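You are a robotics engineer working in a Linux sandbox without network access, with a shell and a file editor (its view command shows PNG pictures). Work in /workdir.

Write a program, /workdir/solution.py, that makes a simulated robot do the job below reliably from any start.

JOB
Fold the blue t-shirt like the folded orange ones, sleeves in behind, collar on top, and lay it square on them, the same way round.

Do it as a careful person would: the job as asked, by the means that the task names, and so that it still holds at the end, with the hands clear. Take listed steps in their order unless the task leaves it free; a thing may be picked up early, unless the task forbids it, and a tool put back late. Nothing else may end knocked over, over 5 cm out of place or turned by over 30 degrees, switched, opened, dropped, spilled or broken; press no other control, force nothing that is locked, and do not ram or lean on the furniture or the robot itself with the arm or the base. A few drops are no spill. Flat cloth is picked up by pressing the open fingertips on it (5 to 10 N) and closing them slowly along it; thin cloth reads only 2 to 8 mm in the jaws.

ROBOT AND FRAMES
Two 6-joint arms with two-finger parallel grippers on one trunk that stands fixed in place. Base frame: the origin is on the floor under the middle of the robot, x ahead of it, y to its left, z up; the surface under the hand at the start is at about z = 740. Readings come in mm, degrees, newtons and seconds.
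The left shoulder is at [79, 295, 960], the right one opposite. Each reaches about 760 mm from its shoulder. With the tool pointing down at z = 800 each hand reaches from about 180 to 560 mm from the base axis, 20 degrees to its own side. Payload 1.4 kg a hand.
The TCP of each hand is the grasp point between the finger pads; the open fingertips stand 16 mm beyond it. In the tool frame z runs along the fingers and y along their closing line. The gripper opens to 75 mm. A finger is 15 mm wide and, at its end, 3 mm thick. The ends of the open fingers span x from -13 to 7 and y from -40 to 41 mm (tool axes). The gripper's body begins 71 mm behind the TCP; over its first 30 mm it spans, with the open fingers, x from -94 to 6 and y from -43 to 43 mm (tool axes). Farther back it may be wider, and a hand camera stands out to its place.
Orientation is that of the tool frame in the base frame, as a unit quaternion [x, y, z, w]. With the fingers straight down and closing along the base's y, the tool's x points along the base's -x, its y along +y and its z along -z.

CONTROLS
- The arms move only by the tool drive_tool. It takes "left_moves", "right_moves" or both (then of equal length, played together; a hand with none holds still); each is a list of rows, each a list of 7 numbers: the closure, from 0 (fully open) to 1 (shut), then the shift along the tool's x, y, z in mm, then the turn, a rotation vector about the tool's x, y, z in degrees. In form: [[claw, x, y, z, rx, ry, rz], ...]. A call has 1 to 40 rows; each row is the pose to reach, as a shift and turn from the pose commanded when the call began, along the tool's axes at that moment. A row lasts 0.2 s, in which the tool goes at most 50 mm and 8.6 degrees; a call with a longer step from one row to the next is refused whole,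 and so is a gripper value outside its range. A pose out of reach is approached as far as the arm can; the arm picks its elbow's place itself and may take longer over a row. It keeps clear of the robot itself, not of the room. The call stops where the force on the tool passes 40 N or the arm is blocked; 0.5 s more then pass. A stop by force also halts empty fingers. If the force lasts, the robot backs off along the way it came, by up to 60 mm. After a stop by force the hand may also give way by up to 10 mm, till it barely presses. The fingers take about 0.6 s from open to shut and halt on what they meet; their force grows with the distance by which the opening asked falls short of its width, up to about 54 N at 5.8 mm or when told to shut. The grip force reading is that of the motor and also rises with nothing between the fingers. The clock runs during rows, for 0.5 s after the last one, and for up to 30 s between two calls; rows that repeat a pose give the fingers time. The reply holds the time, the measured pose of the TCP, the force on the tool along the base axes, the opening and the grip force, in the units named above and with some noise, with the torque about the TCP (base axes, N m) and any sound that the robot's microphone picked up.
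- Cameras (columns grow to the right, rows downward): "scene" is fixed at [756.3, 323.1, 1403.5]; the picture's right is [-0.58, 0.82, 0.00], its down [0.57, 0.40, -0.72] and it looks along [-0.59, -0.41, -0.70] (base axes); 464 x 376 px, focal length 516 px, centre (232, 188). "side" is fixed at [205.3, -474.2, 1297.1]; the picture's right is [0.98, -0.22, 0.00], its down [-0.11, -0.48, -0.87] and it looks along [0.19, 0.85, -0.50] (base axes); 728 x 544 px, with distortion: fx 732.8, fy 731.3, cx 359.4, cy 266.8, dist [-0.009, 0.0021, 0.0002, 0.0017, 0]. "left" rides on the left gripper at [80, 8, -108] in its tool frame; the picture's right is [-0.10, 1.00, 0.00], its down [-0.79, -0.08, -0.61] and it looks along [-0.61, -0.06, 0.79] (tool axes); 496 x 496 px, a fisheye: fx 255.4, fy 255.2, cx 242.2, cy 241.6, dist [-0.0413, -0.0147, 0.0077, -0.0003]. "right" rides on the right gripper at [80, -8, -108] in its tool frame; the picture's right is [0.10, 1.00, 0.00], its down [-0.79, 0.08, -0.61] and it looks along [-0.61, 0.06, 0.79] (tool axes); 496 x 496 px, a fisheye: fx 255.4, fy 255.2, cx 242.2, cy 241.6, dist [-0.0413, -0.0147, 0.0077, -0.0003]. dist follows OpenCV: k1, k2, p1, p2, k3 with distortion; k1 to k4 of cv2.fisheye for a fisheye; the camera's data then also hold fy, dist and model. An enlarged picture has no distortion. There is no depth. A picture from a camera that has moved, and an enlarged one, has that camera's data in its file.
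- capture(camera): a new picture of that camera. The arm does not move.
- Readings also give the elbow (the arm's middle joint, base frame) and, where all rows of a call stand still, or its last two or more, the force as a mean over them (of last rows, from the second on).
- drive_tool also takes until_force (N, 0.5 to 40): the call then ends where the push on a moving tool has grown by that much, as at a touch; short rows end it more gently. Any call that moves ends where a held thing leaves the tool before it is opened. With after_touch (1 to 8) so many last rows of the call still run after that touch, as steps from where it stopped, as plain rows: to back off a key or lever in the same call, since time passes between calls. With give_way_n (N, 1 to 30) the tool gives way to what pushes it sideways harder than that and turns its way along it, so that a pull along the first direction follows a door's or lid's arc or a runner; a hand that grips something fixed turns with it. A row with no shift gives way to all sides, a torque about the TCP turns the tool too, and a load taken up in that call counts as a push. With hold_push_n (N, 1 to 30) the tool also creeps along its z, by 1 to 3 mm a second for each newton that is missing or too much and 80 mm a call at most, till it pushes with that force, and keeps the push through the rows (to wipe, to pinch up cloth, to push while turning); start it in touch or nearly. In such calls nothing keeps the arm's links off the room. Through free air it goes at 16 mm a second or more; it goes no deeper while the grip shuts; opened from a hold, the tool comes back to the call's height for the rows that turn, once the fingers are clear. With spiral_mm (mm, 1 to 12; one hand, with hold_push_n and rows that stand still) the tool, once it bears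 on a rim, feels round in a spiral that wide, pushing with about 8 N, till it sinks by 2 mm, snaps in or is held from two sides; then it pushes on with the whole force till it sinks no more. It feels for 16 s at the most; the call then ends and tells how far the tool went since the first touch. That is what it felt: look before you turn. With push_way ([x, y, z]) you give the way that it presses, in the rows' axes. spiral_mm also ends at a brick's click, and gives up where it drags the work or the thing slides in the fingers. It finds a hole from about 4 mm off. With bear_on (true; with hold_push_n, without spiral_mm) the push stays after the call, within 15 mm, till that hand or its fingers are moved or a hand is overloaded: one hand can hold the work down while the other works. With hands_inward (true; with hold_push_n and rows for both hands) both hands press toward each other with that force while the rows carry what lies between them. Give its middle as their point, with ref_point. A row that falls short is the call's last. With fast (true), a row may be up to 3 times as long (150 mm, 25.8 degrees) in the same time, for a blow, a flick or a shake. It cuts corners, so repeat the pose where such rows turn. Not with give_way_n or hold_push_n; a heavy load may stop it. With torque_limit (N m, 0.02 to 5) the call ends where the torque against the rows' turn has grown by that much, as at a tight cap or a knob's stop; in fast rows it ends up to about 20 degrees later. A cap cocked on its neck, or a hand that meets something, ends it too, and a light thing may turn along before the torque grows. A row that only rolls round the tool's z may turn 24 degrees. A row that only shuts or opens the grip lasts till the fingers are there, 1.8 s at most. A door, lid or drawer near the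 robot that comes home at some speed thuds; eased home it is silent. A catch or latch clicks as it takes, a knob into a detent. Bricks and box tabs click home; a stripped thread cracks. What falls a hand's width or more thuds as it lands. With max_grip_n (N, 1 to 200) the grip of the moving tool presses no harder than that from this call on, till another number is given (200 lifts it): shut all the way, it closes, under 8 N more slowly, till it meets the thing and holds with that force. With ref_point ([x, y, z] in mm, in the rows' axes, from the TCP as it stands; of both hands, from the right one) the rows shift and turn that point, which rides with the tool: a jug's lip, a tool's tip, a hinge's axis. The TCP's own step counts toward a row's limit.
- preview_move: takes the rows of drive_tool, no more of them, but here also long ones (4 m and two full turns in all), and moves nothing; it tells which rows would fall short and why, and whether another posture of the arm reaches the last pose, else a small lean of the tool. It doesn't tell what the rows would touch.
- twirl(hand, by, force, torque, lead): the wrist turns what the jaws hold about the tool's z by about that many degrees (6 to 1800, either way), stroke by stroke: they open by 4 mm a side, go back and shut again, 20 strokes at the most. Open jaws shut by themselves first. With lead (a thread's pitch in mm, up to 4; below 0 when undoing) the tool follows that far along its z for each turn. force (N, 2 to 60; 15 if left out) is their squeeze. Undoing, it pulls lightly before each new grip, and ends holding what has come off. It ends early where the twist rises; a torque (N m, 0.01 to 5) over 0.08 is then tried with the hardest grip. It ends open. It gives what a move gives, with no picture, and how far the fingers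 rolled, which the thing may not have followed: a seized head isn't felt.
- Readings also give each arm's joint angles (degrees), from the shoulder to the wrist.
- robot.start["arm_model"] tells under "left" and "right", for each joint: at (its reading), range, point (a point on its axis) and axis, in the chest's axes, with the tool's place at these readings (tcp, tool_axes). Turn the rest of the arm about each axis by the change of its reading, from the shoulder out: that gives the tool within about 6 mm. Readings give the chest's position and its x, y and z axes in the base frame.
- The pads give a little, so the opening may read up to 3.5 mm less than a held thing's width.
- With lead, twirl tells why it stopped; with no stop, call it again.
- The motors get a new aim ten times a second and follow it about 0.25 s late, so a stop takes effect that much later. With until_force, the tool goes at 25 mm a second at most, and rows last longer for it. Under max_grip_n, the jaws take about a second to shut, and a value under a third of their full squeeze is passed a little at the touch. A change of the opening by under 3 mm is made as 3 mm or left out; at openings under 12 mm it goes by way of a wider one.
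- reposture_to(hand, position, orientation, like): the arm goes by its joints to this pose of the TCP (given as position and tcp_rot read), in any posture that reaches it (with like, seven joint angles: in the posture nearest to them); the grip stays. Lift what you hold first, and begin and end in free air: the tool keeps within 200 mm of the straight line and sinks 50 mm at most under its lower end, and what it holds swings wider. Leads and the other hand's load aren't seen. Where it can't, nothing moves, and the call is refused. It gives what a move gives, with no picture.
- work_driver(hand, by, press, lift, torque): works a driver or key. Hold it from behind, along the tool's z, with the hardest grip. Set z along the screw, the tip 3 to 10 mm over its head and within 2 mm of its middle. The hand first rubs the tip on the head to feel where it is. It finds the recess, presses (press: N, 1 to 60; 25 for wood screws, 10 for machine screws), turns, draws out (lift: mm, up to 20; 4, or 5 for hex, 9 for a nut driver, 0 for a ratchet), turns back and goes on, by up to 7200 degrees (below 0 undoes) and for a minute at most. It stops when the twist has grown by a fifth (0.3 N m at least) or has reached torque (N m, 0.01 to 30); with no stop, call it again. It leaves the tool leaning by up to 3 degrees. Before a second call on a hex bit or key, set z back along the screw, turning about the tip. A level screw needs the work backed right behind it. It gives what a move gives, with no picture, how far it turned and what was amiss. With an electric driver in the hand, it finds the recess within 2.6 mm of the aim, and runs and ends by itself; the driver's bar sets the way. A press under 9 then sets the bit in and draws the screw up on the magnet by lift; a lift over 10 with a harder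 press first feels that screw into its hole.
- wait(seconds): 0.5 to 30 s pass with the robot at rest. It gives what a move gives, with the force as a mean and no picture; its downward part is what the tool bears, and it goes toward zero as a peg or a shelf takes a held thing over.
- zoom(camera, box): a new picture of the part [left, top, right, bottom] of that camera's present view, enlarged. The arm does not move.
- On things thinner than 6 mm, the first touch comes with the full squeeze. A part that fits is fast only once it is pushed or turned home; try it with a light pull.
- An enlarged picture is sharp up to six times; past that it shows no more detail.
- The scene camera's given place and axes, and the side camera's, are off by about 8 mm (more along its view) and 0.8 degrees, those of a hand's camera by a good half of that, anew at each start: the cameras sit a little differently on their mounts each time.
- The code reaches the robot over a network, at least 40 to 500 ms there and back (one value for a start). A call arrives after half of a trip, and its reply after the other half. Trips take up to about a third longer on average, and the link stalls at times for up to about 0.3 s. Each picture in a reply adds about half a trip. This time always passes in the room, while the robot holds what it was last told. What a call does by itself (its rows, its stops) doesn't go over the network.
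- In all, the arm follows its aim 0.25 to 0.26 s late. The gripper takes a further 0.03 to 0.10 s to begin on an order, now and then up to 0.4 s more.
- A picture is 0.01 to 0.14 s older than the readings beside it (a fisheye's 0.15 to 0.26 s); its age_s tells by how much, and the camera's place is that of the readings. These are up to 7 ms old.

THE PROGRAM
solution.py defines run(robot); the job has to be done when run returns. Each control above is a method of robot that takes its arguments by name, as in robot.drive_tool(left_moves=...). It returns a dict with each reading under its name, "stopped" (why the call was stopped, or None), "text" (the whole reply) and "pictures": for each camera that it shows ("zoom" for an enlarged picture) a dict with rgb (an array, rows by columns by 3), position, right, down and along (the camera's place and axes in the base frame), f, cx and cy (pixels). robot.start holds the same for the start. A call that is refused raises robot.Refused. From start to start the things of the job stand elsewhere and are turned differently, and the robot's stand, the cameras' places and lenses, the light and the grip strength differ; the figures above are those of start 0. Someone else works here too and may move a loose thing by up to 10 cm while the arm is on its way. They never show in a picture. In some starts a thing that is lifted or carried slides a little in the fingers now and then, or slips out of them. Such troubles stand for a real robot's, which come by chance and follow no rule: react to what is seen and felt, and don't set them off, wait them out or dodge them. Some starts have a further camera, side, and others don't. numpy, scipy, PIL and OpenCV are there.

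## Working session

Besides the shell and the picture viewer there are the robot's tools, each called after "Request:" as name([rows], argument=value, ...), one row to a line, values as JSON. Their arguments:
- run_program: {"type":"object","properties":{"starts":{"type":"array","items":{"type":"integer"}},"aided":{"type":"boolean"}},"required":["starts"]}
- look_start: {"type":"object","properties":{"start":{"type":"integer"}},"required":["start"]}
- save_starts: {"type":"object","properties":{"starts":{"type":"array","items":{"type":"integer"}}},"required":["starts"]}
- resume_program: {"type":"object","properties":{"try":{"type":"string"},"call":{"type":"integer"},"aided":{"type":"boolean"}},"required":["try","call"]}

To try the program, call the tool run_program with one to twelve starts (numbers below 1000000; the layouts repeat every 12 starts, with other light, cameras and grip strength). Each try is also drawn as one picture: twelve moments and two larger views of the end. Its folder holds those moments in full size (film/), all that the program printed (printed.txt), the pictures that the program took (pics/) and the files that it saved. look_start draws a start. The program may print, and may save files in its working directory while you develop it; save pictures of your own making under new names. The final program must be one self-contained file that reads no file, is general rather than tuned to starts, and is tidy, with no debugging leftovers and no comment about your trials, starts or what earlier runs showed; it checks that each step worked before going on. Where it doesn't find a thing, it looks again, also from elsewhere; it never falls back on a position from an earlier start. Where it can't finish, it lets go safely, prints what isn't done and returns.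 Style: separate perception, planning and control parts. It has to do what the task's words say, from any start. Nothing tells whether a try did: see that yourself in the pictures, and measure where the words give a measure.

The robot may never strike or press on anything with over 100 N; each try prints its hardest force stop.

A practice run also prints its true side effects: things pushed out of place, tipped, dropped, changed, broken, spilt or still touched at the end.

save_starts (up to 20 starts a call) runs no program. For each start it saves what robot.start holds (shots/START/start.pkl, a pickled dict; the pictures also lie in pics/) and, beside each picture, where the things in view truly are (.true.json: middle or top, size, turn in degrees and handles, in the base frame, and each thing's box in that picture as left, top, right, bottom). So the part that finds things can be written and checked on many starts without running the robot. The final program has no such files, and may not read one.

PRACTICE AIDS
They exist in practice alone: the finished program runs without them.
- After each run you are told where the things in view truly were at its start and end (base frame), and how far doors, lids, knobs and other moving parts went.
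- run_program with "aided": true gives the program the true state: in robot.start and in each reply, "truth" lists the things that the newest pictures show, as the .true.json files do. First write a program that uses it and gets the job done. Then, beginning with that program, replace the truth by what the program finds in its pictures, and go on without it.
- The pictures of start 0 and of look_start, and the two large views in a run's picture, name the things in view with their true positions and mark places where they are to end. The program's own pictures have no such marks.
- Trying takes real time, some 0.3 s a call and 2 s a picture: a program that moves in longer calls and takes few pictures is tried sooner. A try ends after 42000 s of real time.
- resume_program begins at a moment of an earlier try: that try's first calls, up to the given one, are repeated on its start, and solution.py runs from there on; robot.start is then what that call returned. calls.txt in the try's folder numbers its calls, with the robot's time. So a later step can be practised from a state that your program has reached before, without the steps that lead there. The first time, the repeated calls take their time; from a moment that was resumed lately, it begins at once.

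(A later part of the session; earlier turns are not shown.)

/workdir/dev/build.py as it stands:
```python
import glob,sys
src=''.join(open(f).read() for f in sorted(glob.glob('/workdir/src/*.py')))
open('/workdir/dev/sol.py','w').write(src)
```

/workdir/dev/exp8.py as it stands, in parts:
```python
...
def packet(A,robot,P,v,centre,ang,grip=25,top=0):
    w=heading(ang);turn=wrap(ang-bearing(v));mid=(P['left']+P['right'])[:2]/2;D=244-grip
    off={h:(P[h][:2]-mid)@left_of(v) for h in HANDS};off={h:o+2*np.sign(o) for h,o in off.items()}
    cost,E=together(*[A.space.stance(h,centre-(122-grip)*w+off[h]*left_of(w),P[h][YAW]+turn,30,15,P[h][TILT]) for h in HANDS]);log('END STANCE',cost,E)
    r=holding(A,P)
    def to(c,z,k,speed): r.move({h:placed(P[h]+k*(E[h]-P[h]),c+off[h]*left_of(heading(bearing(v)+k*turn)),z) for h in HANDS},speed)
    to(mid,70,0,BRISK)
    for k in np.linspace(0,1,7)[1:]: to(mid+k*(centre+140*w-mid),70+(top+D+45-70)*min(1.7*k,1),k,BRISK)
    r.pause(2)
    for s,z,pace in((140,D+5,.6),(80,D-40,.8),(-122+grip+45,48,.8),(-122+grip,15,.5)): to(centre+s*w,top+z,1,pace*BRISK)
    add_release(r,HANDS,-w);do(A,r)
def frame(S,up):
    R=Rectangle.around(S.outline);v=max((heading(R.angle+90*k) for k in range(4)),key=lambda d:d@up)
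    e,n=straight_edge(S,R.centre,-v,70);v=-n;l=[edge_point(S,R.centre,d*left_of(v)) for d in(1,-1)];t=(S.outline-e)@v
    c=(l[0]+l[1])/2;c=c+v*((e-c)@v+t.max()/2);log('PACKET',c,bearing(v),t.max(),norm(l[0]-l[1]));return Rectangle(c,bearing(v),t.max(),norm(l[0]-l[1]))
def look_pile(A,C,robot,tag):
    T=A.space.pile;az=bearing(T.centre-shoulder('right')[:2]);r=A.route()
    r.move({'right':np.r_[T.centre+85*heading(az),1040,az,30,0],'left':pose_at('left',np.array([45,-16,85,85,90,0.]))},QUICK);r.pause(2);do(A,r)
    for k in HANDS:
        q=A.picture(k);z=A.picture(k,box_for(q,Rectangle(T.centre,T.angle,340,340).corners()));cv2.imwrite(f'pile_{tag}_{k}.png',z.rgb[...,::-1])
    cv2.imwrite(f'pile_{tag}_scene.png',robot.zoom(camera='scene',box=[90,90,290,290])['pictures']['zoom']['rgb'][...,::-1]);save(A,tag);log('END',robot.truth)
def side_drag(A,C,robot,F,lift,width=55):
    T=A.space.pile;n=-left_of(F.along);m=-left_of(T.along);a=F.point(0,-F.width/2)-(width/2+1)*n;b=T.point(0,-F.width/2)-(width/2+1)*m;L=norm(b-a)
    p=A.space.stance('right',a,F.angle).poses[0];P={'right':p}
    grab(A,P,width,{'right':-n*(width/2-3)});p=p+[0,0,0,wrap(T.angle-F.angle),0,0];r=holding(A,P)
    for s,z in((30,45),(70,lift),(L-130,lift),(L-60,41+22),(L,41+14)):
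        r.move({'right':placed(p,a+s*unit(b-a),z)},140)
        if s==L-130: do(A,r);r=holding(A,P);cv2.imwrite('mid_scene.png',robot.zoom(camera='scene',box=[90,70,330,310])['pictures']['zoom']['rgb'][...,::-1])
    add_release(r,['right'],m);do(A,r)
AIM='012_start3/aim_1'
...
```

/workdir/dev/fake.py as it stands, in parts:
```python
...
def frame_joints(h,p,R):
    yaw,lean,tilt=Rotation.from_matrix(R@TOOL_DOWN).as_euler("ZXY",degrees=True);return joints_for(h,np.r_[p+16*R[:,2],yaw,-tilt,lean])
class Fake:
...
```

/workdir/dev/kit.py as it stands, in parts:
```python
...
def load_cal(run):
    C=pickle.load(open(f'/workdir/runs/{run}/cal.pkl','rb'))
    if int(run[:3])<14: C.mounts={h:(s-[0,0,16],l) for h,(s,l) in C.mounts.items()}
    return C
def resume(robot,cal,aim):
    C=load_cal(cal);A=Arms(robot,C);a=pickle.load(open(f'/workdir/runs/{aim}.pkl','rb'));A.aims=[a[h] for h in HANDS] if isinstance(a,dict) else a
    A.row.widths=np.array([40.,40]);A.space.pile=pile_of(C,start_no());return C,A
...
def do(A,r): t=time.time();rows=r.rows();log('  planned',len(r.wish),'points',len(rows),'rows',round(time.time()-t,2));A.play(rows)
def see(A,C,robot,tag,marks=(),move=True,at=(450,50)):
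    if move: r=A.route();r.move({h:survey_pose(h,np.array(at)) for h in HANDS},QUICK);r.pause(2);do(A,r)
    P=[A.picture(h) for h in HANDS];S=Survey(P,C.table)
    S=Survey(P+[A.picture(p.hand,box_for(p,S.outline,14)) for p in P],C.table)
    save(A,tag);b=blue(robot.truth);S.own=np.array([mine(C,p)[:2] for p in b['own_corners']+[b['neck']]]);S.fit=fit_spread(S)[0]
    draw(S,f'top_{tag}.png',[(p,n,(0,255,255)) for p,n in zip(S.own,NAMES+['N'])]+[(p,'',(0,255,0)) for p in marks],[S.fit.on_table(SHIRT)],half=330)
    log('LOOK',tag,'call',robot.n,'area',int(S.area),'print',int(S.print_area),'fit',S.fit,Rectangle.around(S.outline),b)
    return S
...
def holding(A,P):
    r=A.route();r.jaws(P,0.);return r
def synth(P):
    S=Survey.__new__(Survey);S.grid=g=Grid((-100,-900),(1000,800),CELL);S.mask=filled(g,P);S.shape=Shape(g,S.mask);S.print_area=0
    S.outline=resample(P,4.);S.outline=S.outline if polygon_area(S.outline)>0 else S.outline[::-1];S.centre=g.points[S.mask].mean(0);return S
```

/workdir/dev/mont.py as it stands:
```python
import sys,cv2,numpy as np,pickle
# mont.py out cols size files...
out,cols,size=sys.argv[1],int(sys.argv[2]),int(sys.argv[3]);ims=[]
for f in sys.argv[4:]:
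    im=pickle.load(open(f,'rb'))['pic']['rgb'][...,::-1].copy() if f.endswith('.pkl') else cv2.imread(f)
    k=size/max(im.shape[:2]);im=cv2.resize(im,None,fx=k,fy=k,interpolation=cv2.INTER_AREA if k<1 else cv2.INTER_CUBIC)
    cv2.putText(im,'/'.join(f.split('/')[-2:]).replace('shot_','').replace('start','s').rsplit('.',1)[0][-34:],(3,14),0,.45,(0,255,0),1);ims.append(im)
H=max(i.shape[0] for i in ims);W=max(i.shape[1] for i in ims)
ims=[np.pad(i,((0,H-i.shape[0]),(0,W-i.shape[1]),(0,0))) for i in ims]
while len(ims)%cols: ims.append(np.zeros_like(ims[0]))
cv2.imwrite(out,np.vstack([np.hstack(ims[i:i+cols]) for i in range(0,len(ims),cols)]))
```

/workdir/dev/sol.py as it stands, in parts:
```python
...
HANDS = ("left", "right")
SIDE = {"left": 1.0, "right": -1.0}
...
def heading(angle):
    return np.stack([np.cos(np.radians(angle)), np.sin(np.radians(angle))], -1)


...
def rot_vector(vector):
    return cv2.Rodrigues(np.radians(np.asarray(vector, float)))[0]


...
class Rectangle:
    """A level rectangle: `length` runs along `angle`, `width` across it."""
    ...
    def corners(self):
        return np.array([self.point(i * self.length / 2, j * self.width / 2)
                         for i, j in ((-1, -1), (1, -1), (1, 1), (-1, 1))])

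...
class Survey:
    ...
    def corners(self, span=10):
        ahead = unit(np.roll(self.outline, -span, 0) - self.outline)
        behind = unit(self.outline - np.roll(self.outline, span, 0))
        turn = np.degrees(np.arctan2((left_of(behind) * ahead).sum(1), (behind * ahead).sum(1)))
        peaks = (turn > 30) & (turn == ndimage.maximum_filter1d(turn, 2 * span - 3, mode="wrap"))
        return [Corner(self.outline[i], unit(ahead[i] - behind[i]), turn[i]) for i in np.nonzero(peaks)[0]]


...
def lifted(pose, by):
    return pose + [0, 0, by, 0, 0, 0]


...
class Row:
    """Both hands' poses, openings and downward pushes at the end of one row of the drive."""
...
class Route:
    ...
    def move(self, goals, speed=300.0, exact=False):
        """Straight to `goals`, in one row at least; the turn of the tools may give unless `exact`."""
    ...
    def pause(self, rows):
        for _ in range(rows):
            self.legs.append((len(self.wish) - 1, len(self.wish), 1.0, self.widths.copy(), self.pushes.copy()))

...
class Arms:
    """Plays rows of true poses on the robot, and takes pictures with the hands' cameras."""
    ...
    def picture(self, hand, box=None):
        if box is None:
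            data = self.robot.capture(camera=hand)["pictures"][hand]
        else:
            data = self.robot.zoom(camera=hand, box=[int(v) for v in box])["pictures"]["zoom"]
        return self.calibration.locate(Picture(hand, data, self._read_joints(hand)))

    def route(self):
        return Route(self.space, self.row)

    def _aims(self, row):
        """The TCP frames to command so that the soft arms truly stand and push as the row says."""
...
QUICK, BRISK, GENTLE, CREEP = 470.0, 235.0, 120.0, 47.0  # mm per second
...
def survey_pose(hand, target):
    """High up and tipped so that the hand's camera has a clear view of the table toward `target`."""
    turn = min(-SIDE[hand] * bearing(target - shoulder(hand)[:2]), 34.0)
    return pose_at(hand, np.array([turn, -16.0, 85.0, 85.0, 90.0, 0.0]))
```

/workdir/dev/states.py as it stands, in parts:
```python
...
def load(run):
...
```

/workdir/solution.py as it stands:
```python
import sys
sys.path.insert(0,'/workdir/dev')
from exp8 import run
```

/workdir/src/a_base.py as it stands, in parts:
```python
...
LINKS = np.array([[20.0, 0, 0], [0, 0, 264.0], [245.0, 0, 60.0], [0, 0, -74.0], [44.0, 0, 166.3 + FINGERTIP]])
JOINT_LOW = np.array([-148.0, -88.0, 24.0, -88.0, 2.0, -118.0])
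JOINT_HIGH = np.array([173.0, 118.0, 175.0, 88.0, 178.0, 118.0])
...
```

```bash
cd /workdir/runs/014_start3; cut -c1-330 log.txt
```

```text
#1 capture left real=1
#2 capture right real=1
#3 zoom left real=1
#4 zoom right real=1
LOOK 0 call 4 area 106150 print 7856 fit Spread(origin=array([346.9,  73.5]), angle=np.float64(96.68788863699255), score=np.float64(247.9743135803955)) Rectangle(centre=array([406. ,  74.3]), angle=4.217960357666016, length=237.80545043945312, width=482.2787170410156) {'name': 'blue t-shirt', 'centre': [410.0, 99.0, 746.0], 'cor
STRIP width 224.27272727272722 length 479.54459784564057
1.7244702874293387 {'left': array([317.2,  67.2, 740. ,   3.7,  20. ,   0. ]), 'right': array([497.9,  78.7, 740. ,   3.7,  25. ,   0. ])}
  planned 12 points 5 rows 0.01
#6 drive_tool t=159.9 real=1/6 rows=5 {'fast': True} L [290, 190, 906] F[-4, 0, 0] w40.0 R [483, 94, 904] F[-13, -15, -6] w40.0 
  planned 11 points 15 rows 0.01
#8 drive_tool t=164.1 real=25/31 rows=15 {'fast': True} L [290, 191, 906] F[-1, 0, 1] w40.0 R [492, 106, 768] F[-4, -4, 8] w7.5 
GRAB ('right', array([497.9,  78.7, 740. ,   3.7,  25. ,   0. ]), 'err', array([-0. ,  4.3,  7.3,  0.3,  0.3,  0.6]), 7.5)
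  planned 1 points 1 rows 0.0
#10 drive_tool t=165.6 real=12/47 rows=1 {'fast': False} L [290, 191, 906] F[0, 0, 0] w40.0 R [494, 106, 772] F[8, 9, 1] w7.5 
  planned 13 points 16 rows 0.05
#12 drive_tool t=170.1 real=55/107 rows=16 {'fast': True} L [318, 68, 760] F[-5, 4, 10] w11.0 R [500, 110, 774] F[2, 1, 1] w7.5 
GRAB ('left', array([317.2,  67.2, 740. ,   3.7,  20. ,   0. ]), 'err', array([ 0.8, -5.6,  2.9,  0.7,  0.1, -1.3]), 11.0)
END STANCE 0.5694444444444444 {'left': array([ 343. ,   72.5,  755. , -100. ,   20. ,    0. ]), 'right': array([ 343. , -112.5,  755. ,  -80. ,    5. ,    0. ])}
  planned 33 points 35 rows 0.1
#14 drive_tool t=174.5 real=47/164 rows=35 {'fast': True} L [576, 107, 1023] F[1, 0, 0] w0.0 R [578, -84, 1019] F[-3, -2, -2] w7.2 stopped in row 15 (left hand): the held thing left the tool; the commanded pose is now the measured one
    TEXT stopped in row 15 (left hand): the held thing left the tool; the commanded pose is now the measured one
Traceback (most recent call last):
  File "/workdir/dev/exp8.py", line 42, in run
    packet(A,robot,P,v,np.array([440,-20.]),0)
    ~~~~~~^^^^^^^^^^^^^^^^^^^^^^^^^^^^^^^^^^^^
  File "/workdir/dev/exp8.py", line 12, in packet
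    add_release(r,HANDS,-w);do(A,r)
                            ~~^^^^^
  File "/workdir/dev/kit.py", line 21, in do
    def do(A,r): t=time.time();rows=r.rows();log('  planned',len(r.wish),'points',len(rows),'rows',round(time.time()-t,2));A.play(rows)
                                                                                                                           ~~~~~~^^^^^^
  File "/workdir/dev/sol.py", line 867, in play
    self._drive(moves, bool(fast), aims, rows[len(moves[0]) - 1])
    ~~~~~~~~~~~^^^^^^^^^^^^^^^^^^^^^^^^^^^^^^^^^^^^^^^^^^^^^^^^^^
  File "/workdir/dev/sol.py", line 879, in _drive
    raise Stopped(self.reply["stopped"] or "a hand fell short")
sol.Stopped: stopped in row 15 (left hand): the held thing left the tool; the commanded pose is now the measured one
```

View /workdir/runs/014_start3/film.png

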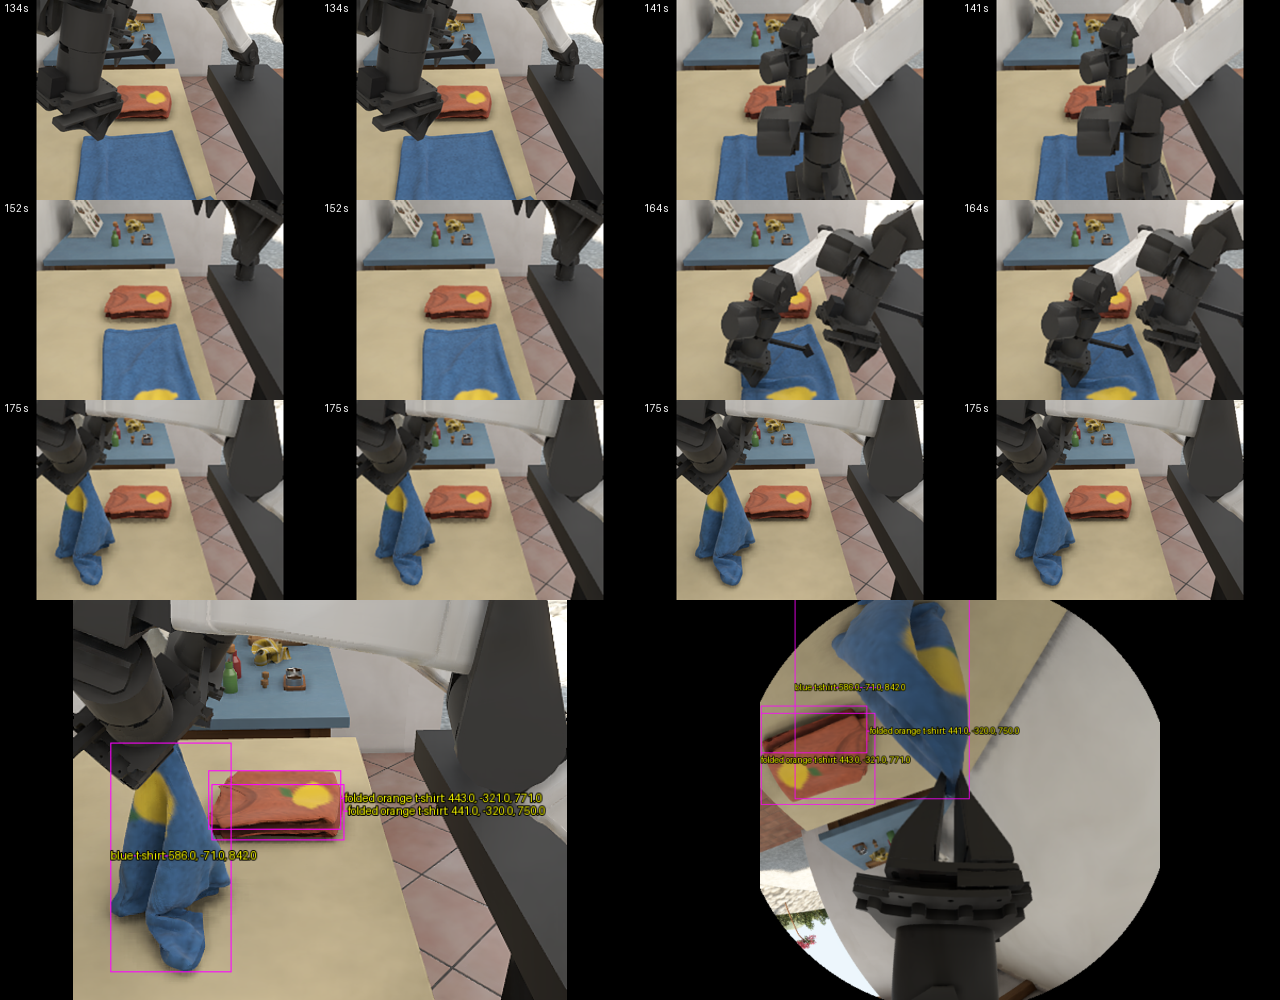

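```bash
cd /workdir; tail -16 runs/014_start3/calls.txt; cat > dev/exp9.py <<'E'
from exp8 import *
import exp8
def run(robot):
    robot=Spy(robot);C,A=resume(robot,'009_start3',AIM)
    P={'left':np.array([317.2,67.2,740,3.7,20,0]),'right':np.array([497.9,78.7,740,3.7,25,0])}
    A.row=Row(np.array([P[h] for h in HANDS]),np.zeros(2),np.array([7.,0]));A.aims=A._aims(A.row);A.row.pushes=np.zeros(2)
    try:
        r=holding(A,P);r.move({h:lifted(P[h],60)+[4*SIDE[h],0,0,0,0,0] for h in HANDS},BRISK);do(A,r)
        for h in HANDS: cv2.imwrite(f'grip_{h}.png',A.picture(h,[170,150,330,310]).rgb[...,::-1])
        packet(A,robot,P,heading(93.7),np.array([440,-20.]),0)
        S=see(A,C,robot,1);F=frame(S,heading(0));side_drag(A,C,robot,F,90);look_pile(A,C,robot,2)
    except Exception: log(traceback.format_exc())
E
sed -i 's/o+2\*np.sign(o)/o-4*np.sign(o)/' dev/exp8.py; sed -i 's/exp8/exp9/' solution.py
```

```text
73 154.1 s zoom
74 154.6 s zoom
75 155.1 s capture
76 155.7 s capture
77 156.3 s zoom
78 156.9 s zoom
79 158.0 s preview_move
80 159.9 s drive_tool
81 160.3 s preview_move
82 164.1 s drive_tool
83 164.5 s preview_move
84 165.6 s drive_tool
85 166.0 s preview_move
86 170.1 s drive_tool
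87 170.6 s preview_move
88 174.5 s drive_tool
```

Request:
resume_program(try="014_start3", call=86, aided=true)

```text
start 3: the program ran to its end; ended at 174 s after 5 calls; force stops 0; side effects: ct tee is still touched; picture: runs/015_start3/film.png
truly, at the start (base frame, mm): blue t-shirt middle [553.0, 35.0, 766.0], its own corners (two of the hem, then the upper outer ends) [[507.0, -4.0, 746.0], [518.0, 49.0, 742.0], [572.0, 6.0, 741.0], [508.0, 174.0, 747.0]], the middle of its top edge [580.0, 83.0, 742.0], 20% lying open; folded orange t-shirt middle [443.0, -321.0, 771.0], turned -93.0 degrees; folded orange t-shirt middle [441.0, -320.0, 750.0], turned -96.0 degrees
truly, at the end (base frame, mm): blue t-shirt middle [412.0, 93.0, 758.0], its own corners (two of the hem, then the upper outer ends) [[367.0, -139.0, 742.0], [511.0, -90.0, 747.0], [404.0, 188.0, 741.0], [432.0, 180.0, 749.0]], the middle of its top edge [367.0, 275.0, 742.0], 51% lying open; folded orange t-shirt middle [441.0, -320.0, 750.0], turned -96.0 degrees; folded orange t-shirt middle [443.0, -321.0, 771.0], turned -93.0 degrees
```

```bash
cd /workdir/runs/015_start3; cut -c1-330 log.txt | head -20; python ../../dev/mont.py /tmp/m.png 3 496 grip_left.png grip_right.png film/11*
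```

```text
  planned 3 points 2 rows 0.01
#2 drive_tool t=171.7 real=17/23 rows=2 {'fast': False} L [318, 64, 813] F[2, -2, -3] w10.4 R [498, 115, 830] F[2, 3, -3] w7.2 
#3 zoom left real=4
#4 zoom right real=5
END STANCE 0.6805555555555556 {'left': array([ 343. ,   66.5,  755. , -100. ,   20. ,    0. ]), 'right': array([ 343. , -106.5,  755. ,  -80. ,    0. ,    0. ])}
  planned 32 points 35 rows 0.09
PREVIEW right hand would fall short: row 7, 8, 9, 10, 11, 12, 13, 14, 15, 16, 17, 18, 19 (row 7: the arm can't take that pose from this posture; short by 33.0 mm and 10.0 degrees; another posture of the arm reaches the last pose)
Traceback (most recent call last):
  File "/workdir/dev/exp9.py", line 10, in run
    packet(A,robot,P,heading(93.7),np.array([440,-20.]),0)
    ~~~~~~^^^^^^^^^^^^^^^^^^^^^^^^^^^^^^^^^^^^^^^^^^^^^^^^
  File "/workdir/dev/exp8.py", line 12, in packet
    add_release(r,HANDS,-w);do(A,r)
                            ~~^^^^^
  File "/workdir/dev/kit.py", line 21, in do
    def do(A,r): t=time.time();rows=r.rows();log('  planned',len(r.wish),'points',len(rows),'rows',round(time.time()-t,2));A.play(rows)
                                                                                                                           ~~~~~~^^^^^^
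  File "/workdir/dev/sol.py", line 867, in play
    self._drive(moves, bool(fast), aims, rows[len(moves[0]) - 1])
    ~~~~~~~~~~~^^^^^^^^^^^^^^^^^^^^^^^^^^^^^^^^^^^^^^^^^^^^^^^^^^
```

View /tmp/m.png

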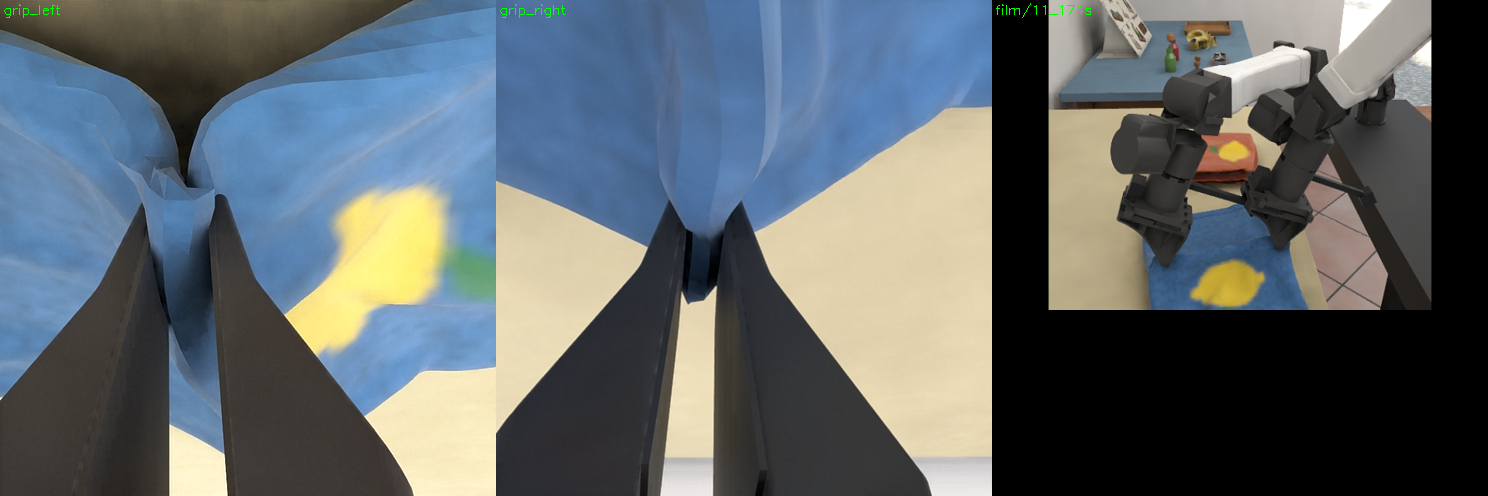

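```bash
cd /workdir; cat > dev/dry9.py <<'E'
import os,sys;sys.path.insert(0,'/workdir/dev')
os.makedirs('/tmp/x_start3',exist_ok=True);os.chdir('/tmp/x_start3');open('log.txt','w')
from fake import *
import exp9,exp8
def see(A,C,robot,tag,marks=(),move=True):
    if move: r=A.route();r.move({h:survey_pose(h,np.array([450,50])) for h in HANDS},QUICK);r.pause(2);do(A,r)
    return synth(Rectangle(np.array([440,-20.]),0,244,225).corners())
exp9.see=see
F=Fake(3,exp8.AIM)
C=load_cal('009_start3');A=Arms(F,C);F.p=dict(zip(HANDS,A._aims(Row(np.array([[317.2,67.2,740,3.7,20,0],[497.9,78.7,740,3.7,25,0]]),np.zeros(2),np.array([7.,0])))))
pm=F.preview_move
def prev(**kw):
    if len(kw['right_moves'])>30:
        p0,R0=F.p['right']
        for i,row in enumerate(kw['right_moves'][:22]): print(i+1,frame_joints('right',p0+R0@row[1:4],R0@rot_vector(row[4:])))
    return pm(**kw)
F.preview_move=prev
exp9.run(F)
E
python dev/dry9.py; python - <<'E'
import pickle
s=pickle.load(open('/workdir/shots/3/start.pkl','rb'))
for j in s['arm_model']['right']['joints'] if isinstance(s['arm_model']['right'],dict) and 'joints' in s['arm_model']['right'] else [s['arm_model']['right']]: print(j)
E
```

```text
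preview 2 joint [51, 6] body [16, 143] arms 15 at 0 roll [51, 37]
1 [ 43.7  68.3  33.5  53.7 101.8  38.3]
2 [ 41.   65.1  33.7  56.3 101.4  44.1]
3 [ 38.8  62.4  33.   59.2 103.   50.7]
4 [ 36.8  60.6  30.4  63.4 104.4  57.4]
5 [ 35.2  57.4  31.   64.9 107.   63.3]
6 [ 34.2  53.9  32.1  66.  110.2  69.9]
7 [ 33.4  51.8  30.7  68.5 114.1  77. ]
8 [ 32.7  51.   29.3  71.1 117.   85. ]
9 [ 32.3  49.6  29.6  72.7 121.   94.3]
10 [ 33.7  50.3  30.3  75.1 129.5 107.4]
11 [ 33.3  51.3  29.   76.8 131.7 109.9]
12 [ 32.8  51.3  29.   77.1 132.  110.2]
13 [ 32.1  51.4  28.7  77.4 132.  110.5]
14 [ 31.2  51.5  28.3  77.9 131.4 110.9]
15 [ 31.2  51.5  28.3  77.9 131.4 110.9]
16 [ 31.2  51.5  28.3  77.9 131.4 110.9]
17 [ 31.1  53.7  28.   78.4 131.  110.7]
18 [ 30.2  55.6  27.7  78.6 128.1 110.6]
19 [ 28.4  54.9  30.   82.6 118.3 105.3]
20 [ 28.1  49.6  43.7  79.3 113.1 106.1]
21 [ 27.6  42.3  61.8  69.3 108.2 105.6]
22 [ 27.   37.9  75.   61.6 103.2 105.3]
preview 35 joint [4, 3] body [28, 71] arms 11 at 3 roll [111, 110]
preview 8 joint [7, 8] body [79, 86] arms 43 at 0 roll [43, 91]
preview 18 joint [7, 18] body [79, 104] arms 198 at 0 roll [2, 25]
preview 10 joint [7, 31] body [79, 165] arms 267 at 0 roll [2, 26]
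preview 13 joint [7, 19] body [79, 147] arms 365 at 0 roll [2, 18]
preview 5 joint [7, 21] body [79, 149] arms 329 at 2 roll [2, 12]
{'at': [32.2, 17.69, 0.0, 84.67, 76.83, 89.66, 32.2], 'range': [[-148.0, 173.0], [-88.0, 118.0], [0.0, 0.0], [2.0, 175.0], [-88.0, 88.0], [2.0, 178.0], [-118.0, 118.0]], 'point': [[60.0, -300.0, -40.9], [76.9, -289.3, 0.0], [76.9, -289.3, 0.0], [144.8, -246.6, 251.5], [358.1, -112.2, 257.7], [392.5, -90.6, 184.3], [359.4, -111.2, 148.4]], 'axis': [[0.0, 0.0, 1.0], [-0.5329, 0.8461, 0.0], [0.0, 0.0, 0.0], [-0.5329, 0.8461, 0.0], [-0.5329, 0.8461, 0.0], [-0.8461, -0.5329, -0.0141], [0.0088, 0.0126, -0.9999]], 'slides': [False, False, False, False, False, False, False], 'tcp': [316.5, -109.5, 17.0], 'tool_axes': [[-1.0, -0.0001, -0.0088], [-0.0002, 0.9999, 0.0126], [0.0088, 0.0126, -0.9999]]}
```

```bash
cd /workdir; sed -i 's/-88.0, 24.0, -88.0/-88.0, 33.0, -88.0/' src/a_base.py; python dev/build.py; python dev/dry9.py | head -26; tail -5 /tmp/x_start3/log.txt | cut -c1-200
```

```text
preview 2 joint [51, 7] body [16, 159] arms 15 at 0 roll [52, 36]
1 [ 43.9  64.3  41.7  47.8 102.2  38. ]
2 [ 41.3  61.   42.2  50.2 102.6  43.7]
3 [ 39.2  57.8  42.5  52.3 104.1  49.7]
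4 [ 37.1  54.6  42.6  54.6 105.1  55.6]
5 [ 34.8  51.8  42.2  56.7 105.4  61.2]
6 [ 32.7  48.8  42.1  58.6 105.2  66.7]
7 [ 30.   46.   41.7  60.  103.4  71. ]
8 [ 27.6  44.4  41.5  61.1 101.1  75.2]
9 [25.2 43.4 40.5 62.9 99.2 79.5]
10 [23.2 43.4 40.5 64.1 97.5 84.3]
11 [21.5 43.1 40.9 64.9 96.2 88.9]
12 [20.1 43.5 40.1 66.8 95.2 94.9]
13 [ 19.1  44.1  38.9  68.7  94.7 100.4]
14 [ 19.1  44.1  38.9  68.7  94.7 100.4]
15 [ 19.1  44.1  38.9  68.7  94.7 100.4]
16 [18.5 45.9 39.6 68.4 93.1 99.7]
17 [18.1 47.8 40.2 68.  91.8 99. ]
18 [19.1 48.9 41.  74.1 92.  99.4]
19 [ 19.9  42.3  57.4  67.4  91.5 100. ]
20 [ 20.8  38.4  69.6  61.6  91.1 100.6]
21 [ 21.8  35.5  80.2  56.   90.7 101.4]
22 [ 22.9  33.4  89.7  50.4  90.4 102.4]
preview 34 joint [4, 5] body [24, 71] arms 15 at 1 roll [110, 109]
preview 8 joint [7, 8] body [79, 86] arms 44 at 0 roll [43, 91]
preview 18 joint [7, 18] body [79, 104] arms 198 at 0 roll [2, 25]
#19 zoom left real=0
#20 capture right real=0
#21 zoom right real=0
#22 zoom scene real=0
END [{'name': 'blue t-shirt', 'centre': [553.0, 35.0, 766.0], 'corners': [[599.0, -91.0, 769.0], [652.0, 102.0, 743.0], [496.0, 173.0, 748.0], [444.0, -34.0, 745.0]], 'top_z': 820.0, 'own_corners': [[
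```

Request:
resume_program(try="014_start3", call=86, aided=true)

```text
start 3: the program ran to its end; ended at 205 s after 26 calls; force stops 0; side effects: none; picture: runs/016_start3/film.png
truly, at the start (base frame, mm): blue t-shirt middle [553.0, 35.0, 766.0], its own corners (two of the hem, then the upper outer ends) [[507.0, -4.0, 746.0], [518.0, 49.0, 742.0], [572.0, 6.0, 741.0], [508.0, 174.0, 747.0]], the middle of its top edge [580.0, 83.0, 742.0], 20% lying open; folded orange t-shirt middle [443.0, -321.0, 771.0], turned -93.0 degrees; folded orange t-shirt middle [441.0, -320.0, 750.0], turned -96.0 degrees
truly, at the end (base frame, mm): blue t-shirt middle [446.0, -304.0, 789.0], its own corners (two of the hem, then the upper outer ends) [[568.0, -207.0, 764.0], [538.0, -406.0, 790.0], [497.0, -324.0, 787.0], [489.0, -298.0, 787.0]], the middle of its top edge [566.0, -309.0, 779.0], 32% lying open; folded orange t-shirt middle [443.0, -321.0, 771.0], turned -93.0 degrees; folded orange t-shirt middle [441.0, -320.0, 750.0], turned -96.0 degrees
```

```bash
cd /workdir/runs/016_start3; cut -c1-330 log.txt | head -50; python ../../dev/mont.py /tmp/m.png 3 496 top_1.png mid_scene.png pile_2_*.png film/11*
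```

```text
  planned 3 points 2 rows 0.01
#2 drive_tool t=171.7 real=18/25 rows=2 {'fast': False} L [319, 65, 812] F[6, -5, -2] w10.4 R [494, 113, 829] F[-14, -13, -2] w7.2 
#3 zoom left real=4
#4 zoom right real=7
END STANCE 0.6805555555555556 {'left': array([ 343. ,   66.5,  755. , -100. ,   20. ,    0. ]), 'right': array([ 343. , -106.5,  755. ,  -80. ,    0. ,    0. ])}
  planned 32 points 34 rows 0.18
#6 drive_tool t=181.3 real=93/137 rows=34 {'fast': True} L [290, 81, 860] F[1, 2, -4] w40.0 R [299, -95, 865] F[-1, 0, -3] w40.6 
  planned 11 points 8 rows 0.01
#8 drive_tool t=184.1 real=1/139 rows=8 {'fast': True} L [246, 184, 1120] F[0, -1, -1] w40.0 R [261, -162, 1131] F[-1, 0, -3] w40.6 
#9 capture left real=1
#10 capture right real=1
#11 zoom left real=1
#12 zoom right real=1
LOOK 1 call 12 area 56693 print 8168 fit Spread(origin=array([ 412.1, -133.3]), angle=np.float64(125.08342998793147), score=np.float64(112.90294844352451)) Rectangle(centre=array([436.7, -14.2]), angle=1.6370517015457153, length=248.4700927734375, width=259.04571533203125) {'name': 'blue t-shirt', 'centre': [439.0, -6.0, 751.0],
PACKET [436.6 -16.7] 1.3019700120636897 249.2194556205145 241.00000000000003
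  planned 18 points 18 rows 0.01
#14 drive_tool t=191.8 real=40/184 rows=18 {'fast': True} L [246, 184, 1120] F[-1, -1, -1] w40.0 R [449, -96, 762] F[-1, -2, 8] w5.8 
GRAB ('right', array([ 438.7, -108.7,  740. ,    1.3,    0. ,    0. ]), 'err', array([ 1.8, -5.3,  7.1,  0.4, -1.1, -0.5]), 5.8)
  planned 8 points 10 rows 0.0
#16 drive_tool t=195.1 real=37/229 rows=10 {'fast': False} L [246, 184, 1120] F[0, -1, -1] w40.0 R [449, -283, 842] F[9, 0, 0] w5.5 
#17 zoom scene real=5
  planned 12 points 13 rows 0.0
#19 drive_tool t=199.7 real=45/286 rows=13 {'fast': False} L [246, 184, 1120] F[0, -1, -1] w40.0 R [447, -473, 898] F[2, 0, -3] w39.7 
  planned 7 points 5 rows 0.01
#21 drive_tool t=201.9 real=1/288 rows=5 {'fast': True} L [216, 149, 1121] F[0, 2, -4] w40.0 R [537, -325, 1055] F[-13, 0, -8] w39.7 
#22 capture left real=1
#23 zoom left real=1
#24 capture right real=1
#25 zoom right real=1
#26 zoom scene real=1
END [{'name': 'blue t-shirt', 'centre': [446.0, -304.0, 789.0], 'corners': [[541.0, -447.0, 795.0], [562.0, -190.0, 751.0], [351.0, -189.0, 795.0], [339.0, -404.0, 790.0]], 'top_z': 814.0, 'own_corners': [[568.0, -207.0, 764.0], [538.0, -406.0, 790.0], [497.0, -324.0, 787.0], [489.0, -298.0, 787.0]], 'lies_open': 0.32, 'neck': [
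```

View /tmp/m.png

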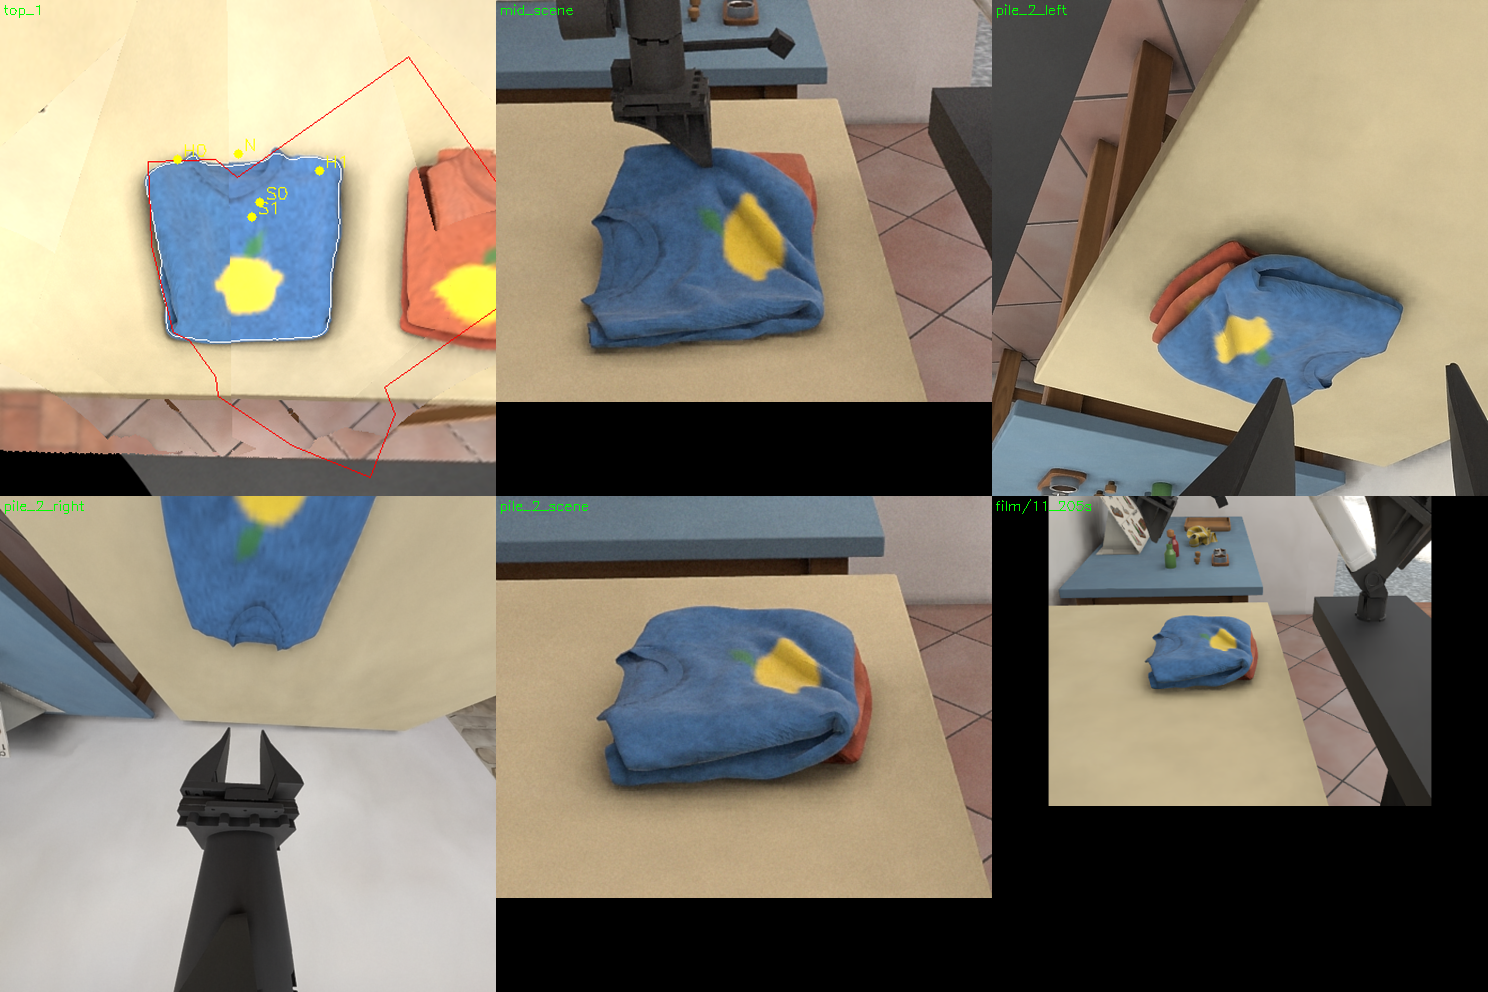

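```bash
cd /workdir
tail -28 runs/016_start3/calls.txt | head -16; grep END runs/016_start3/log.txt | tail -1; python - <<'E'
import sys;sys.path.insert(0,'/workdir/dev')
from kit import *
import glob
ims=[]
for f in sorted(glob.glob('/workdir/runs/016_start3/shot_0*'))[2:]:
    d=pickle.load(open(f,'rb'));print(f,d['pic']['rgb'].shape)
for n in('011_left_z','012_right_z','024_right'):
    ims.append(pickle.load(open(f'/workdir/runs/016_start3/shot_{n}.pkl','rb'))['pic']['rgb'][...,::-1])
cv2.imwrite('/tmp/m.png',np.hstack(ims))
E
```

```text
85 166.0 s preview_move
86 170.1 s drive_tool
87 170.5 s preview_move
88 171.7 s drive_tool
89 172.1 s zoom
90 172.7 s zoom
91 173.4 s preview_move
92 181.3 s drive_tool
93 181.6 s preview_move
94 184.1 s drive_tool
95 184.5 s capture
96 185.0 s capture
97 185.7 s zoom
98 186.2 s zoom
99 187.3 s preview_move
100 191.8 s drive_tool
END [{'name': 'blue t-shirt', 'centre': [446.0, -304.0, 789.0], 'corners': [[541.0, -447.0, 795.0], [562.0, -190.0, 751.0], [351.0, -189.0, 795.0], [339.0, -404.0, 790.0]], 'top_z': 814.0, 'own_corners': [[568.0, -207.0, 764.0], [538.0, -406.0, 790.0], [497.0, -324.0, 787.0], [489.0, -298.0, 787.0]], 'lies_open': 0.32, 'neck': [566.0, -309.0, 779.0]}, {'name': 'folded orange t-shirt', 'centre': [443.0, -321.0, 771.0], 'size': [215.0, 244.0, 21.0], 'yaw': -93.0, 'tilt': 0, 'foot_top_z': [761.0, 781.0]}, {'name': 'folded orange t-shirt', 'centre': [441.0, -320.0, 750.0], 'size': [215.0, 244.0, 21.0], 'yaw': -96.0, 'tilt': 0, 'foot_top_z': [738.0, 762.0]}]
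/workdir/runs/016_start3/shot_009_left.pkl (496, 496, 3)
/workdir/runs/016_start3/shot_010_right.pkl (496, 496, 3)
/workdir/runs/016_start3/shot_011_left_z.pkl (496, 496, 3)
/workdir/runs/016_start3/shot_012_right_z.pkl (496, 496, 3)
/workdir/runs/016_start3/shot_017_scene_z.pkl (376, 464, 3)
/workdir/runs/016_start3/shot_022_left.pkl (496, 496, 3)
/workdir/runs/016_start3/shot_023_left_z.pkl (496, 496, 3)
/workdir/runs/016_start3/shot_024_right.pkl (496, 496, 3)
/workdir/runs/016_start3/shot_025_right_z.pkl (496, 496, 3)
/workdir/runs/016_start3/shot_026_scene_z.pkl (376, 464, 3)
```

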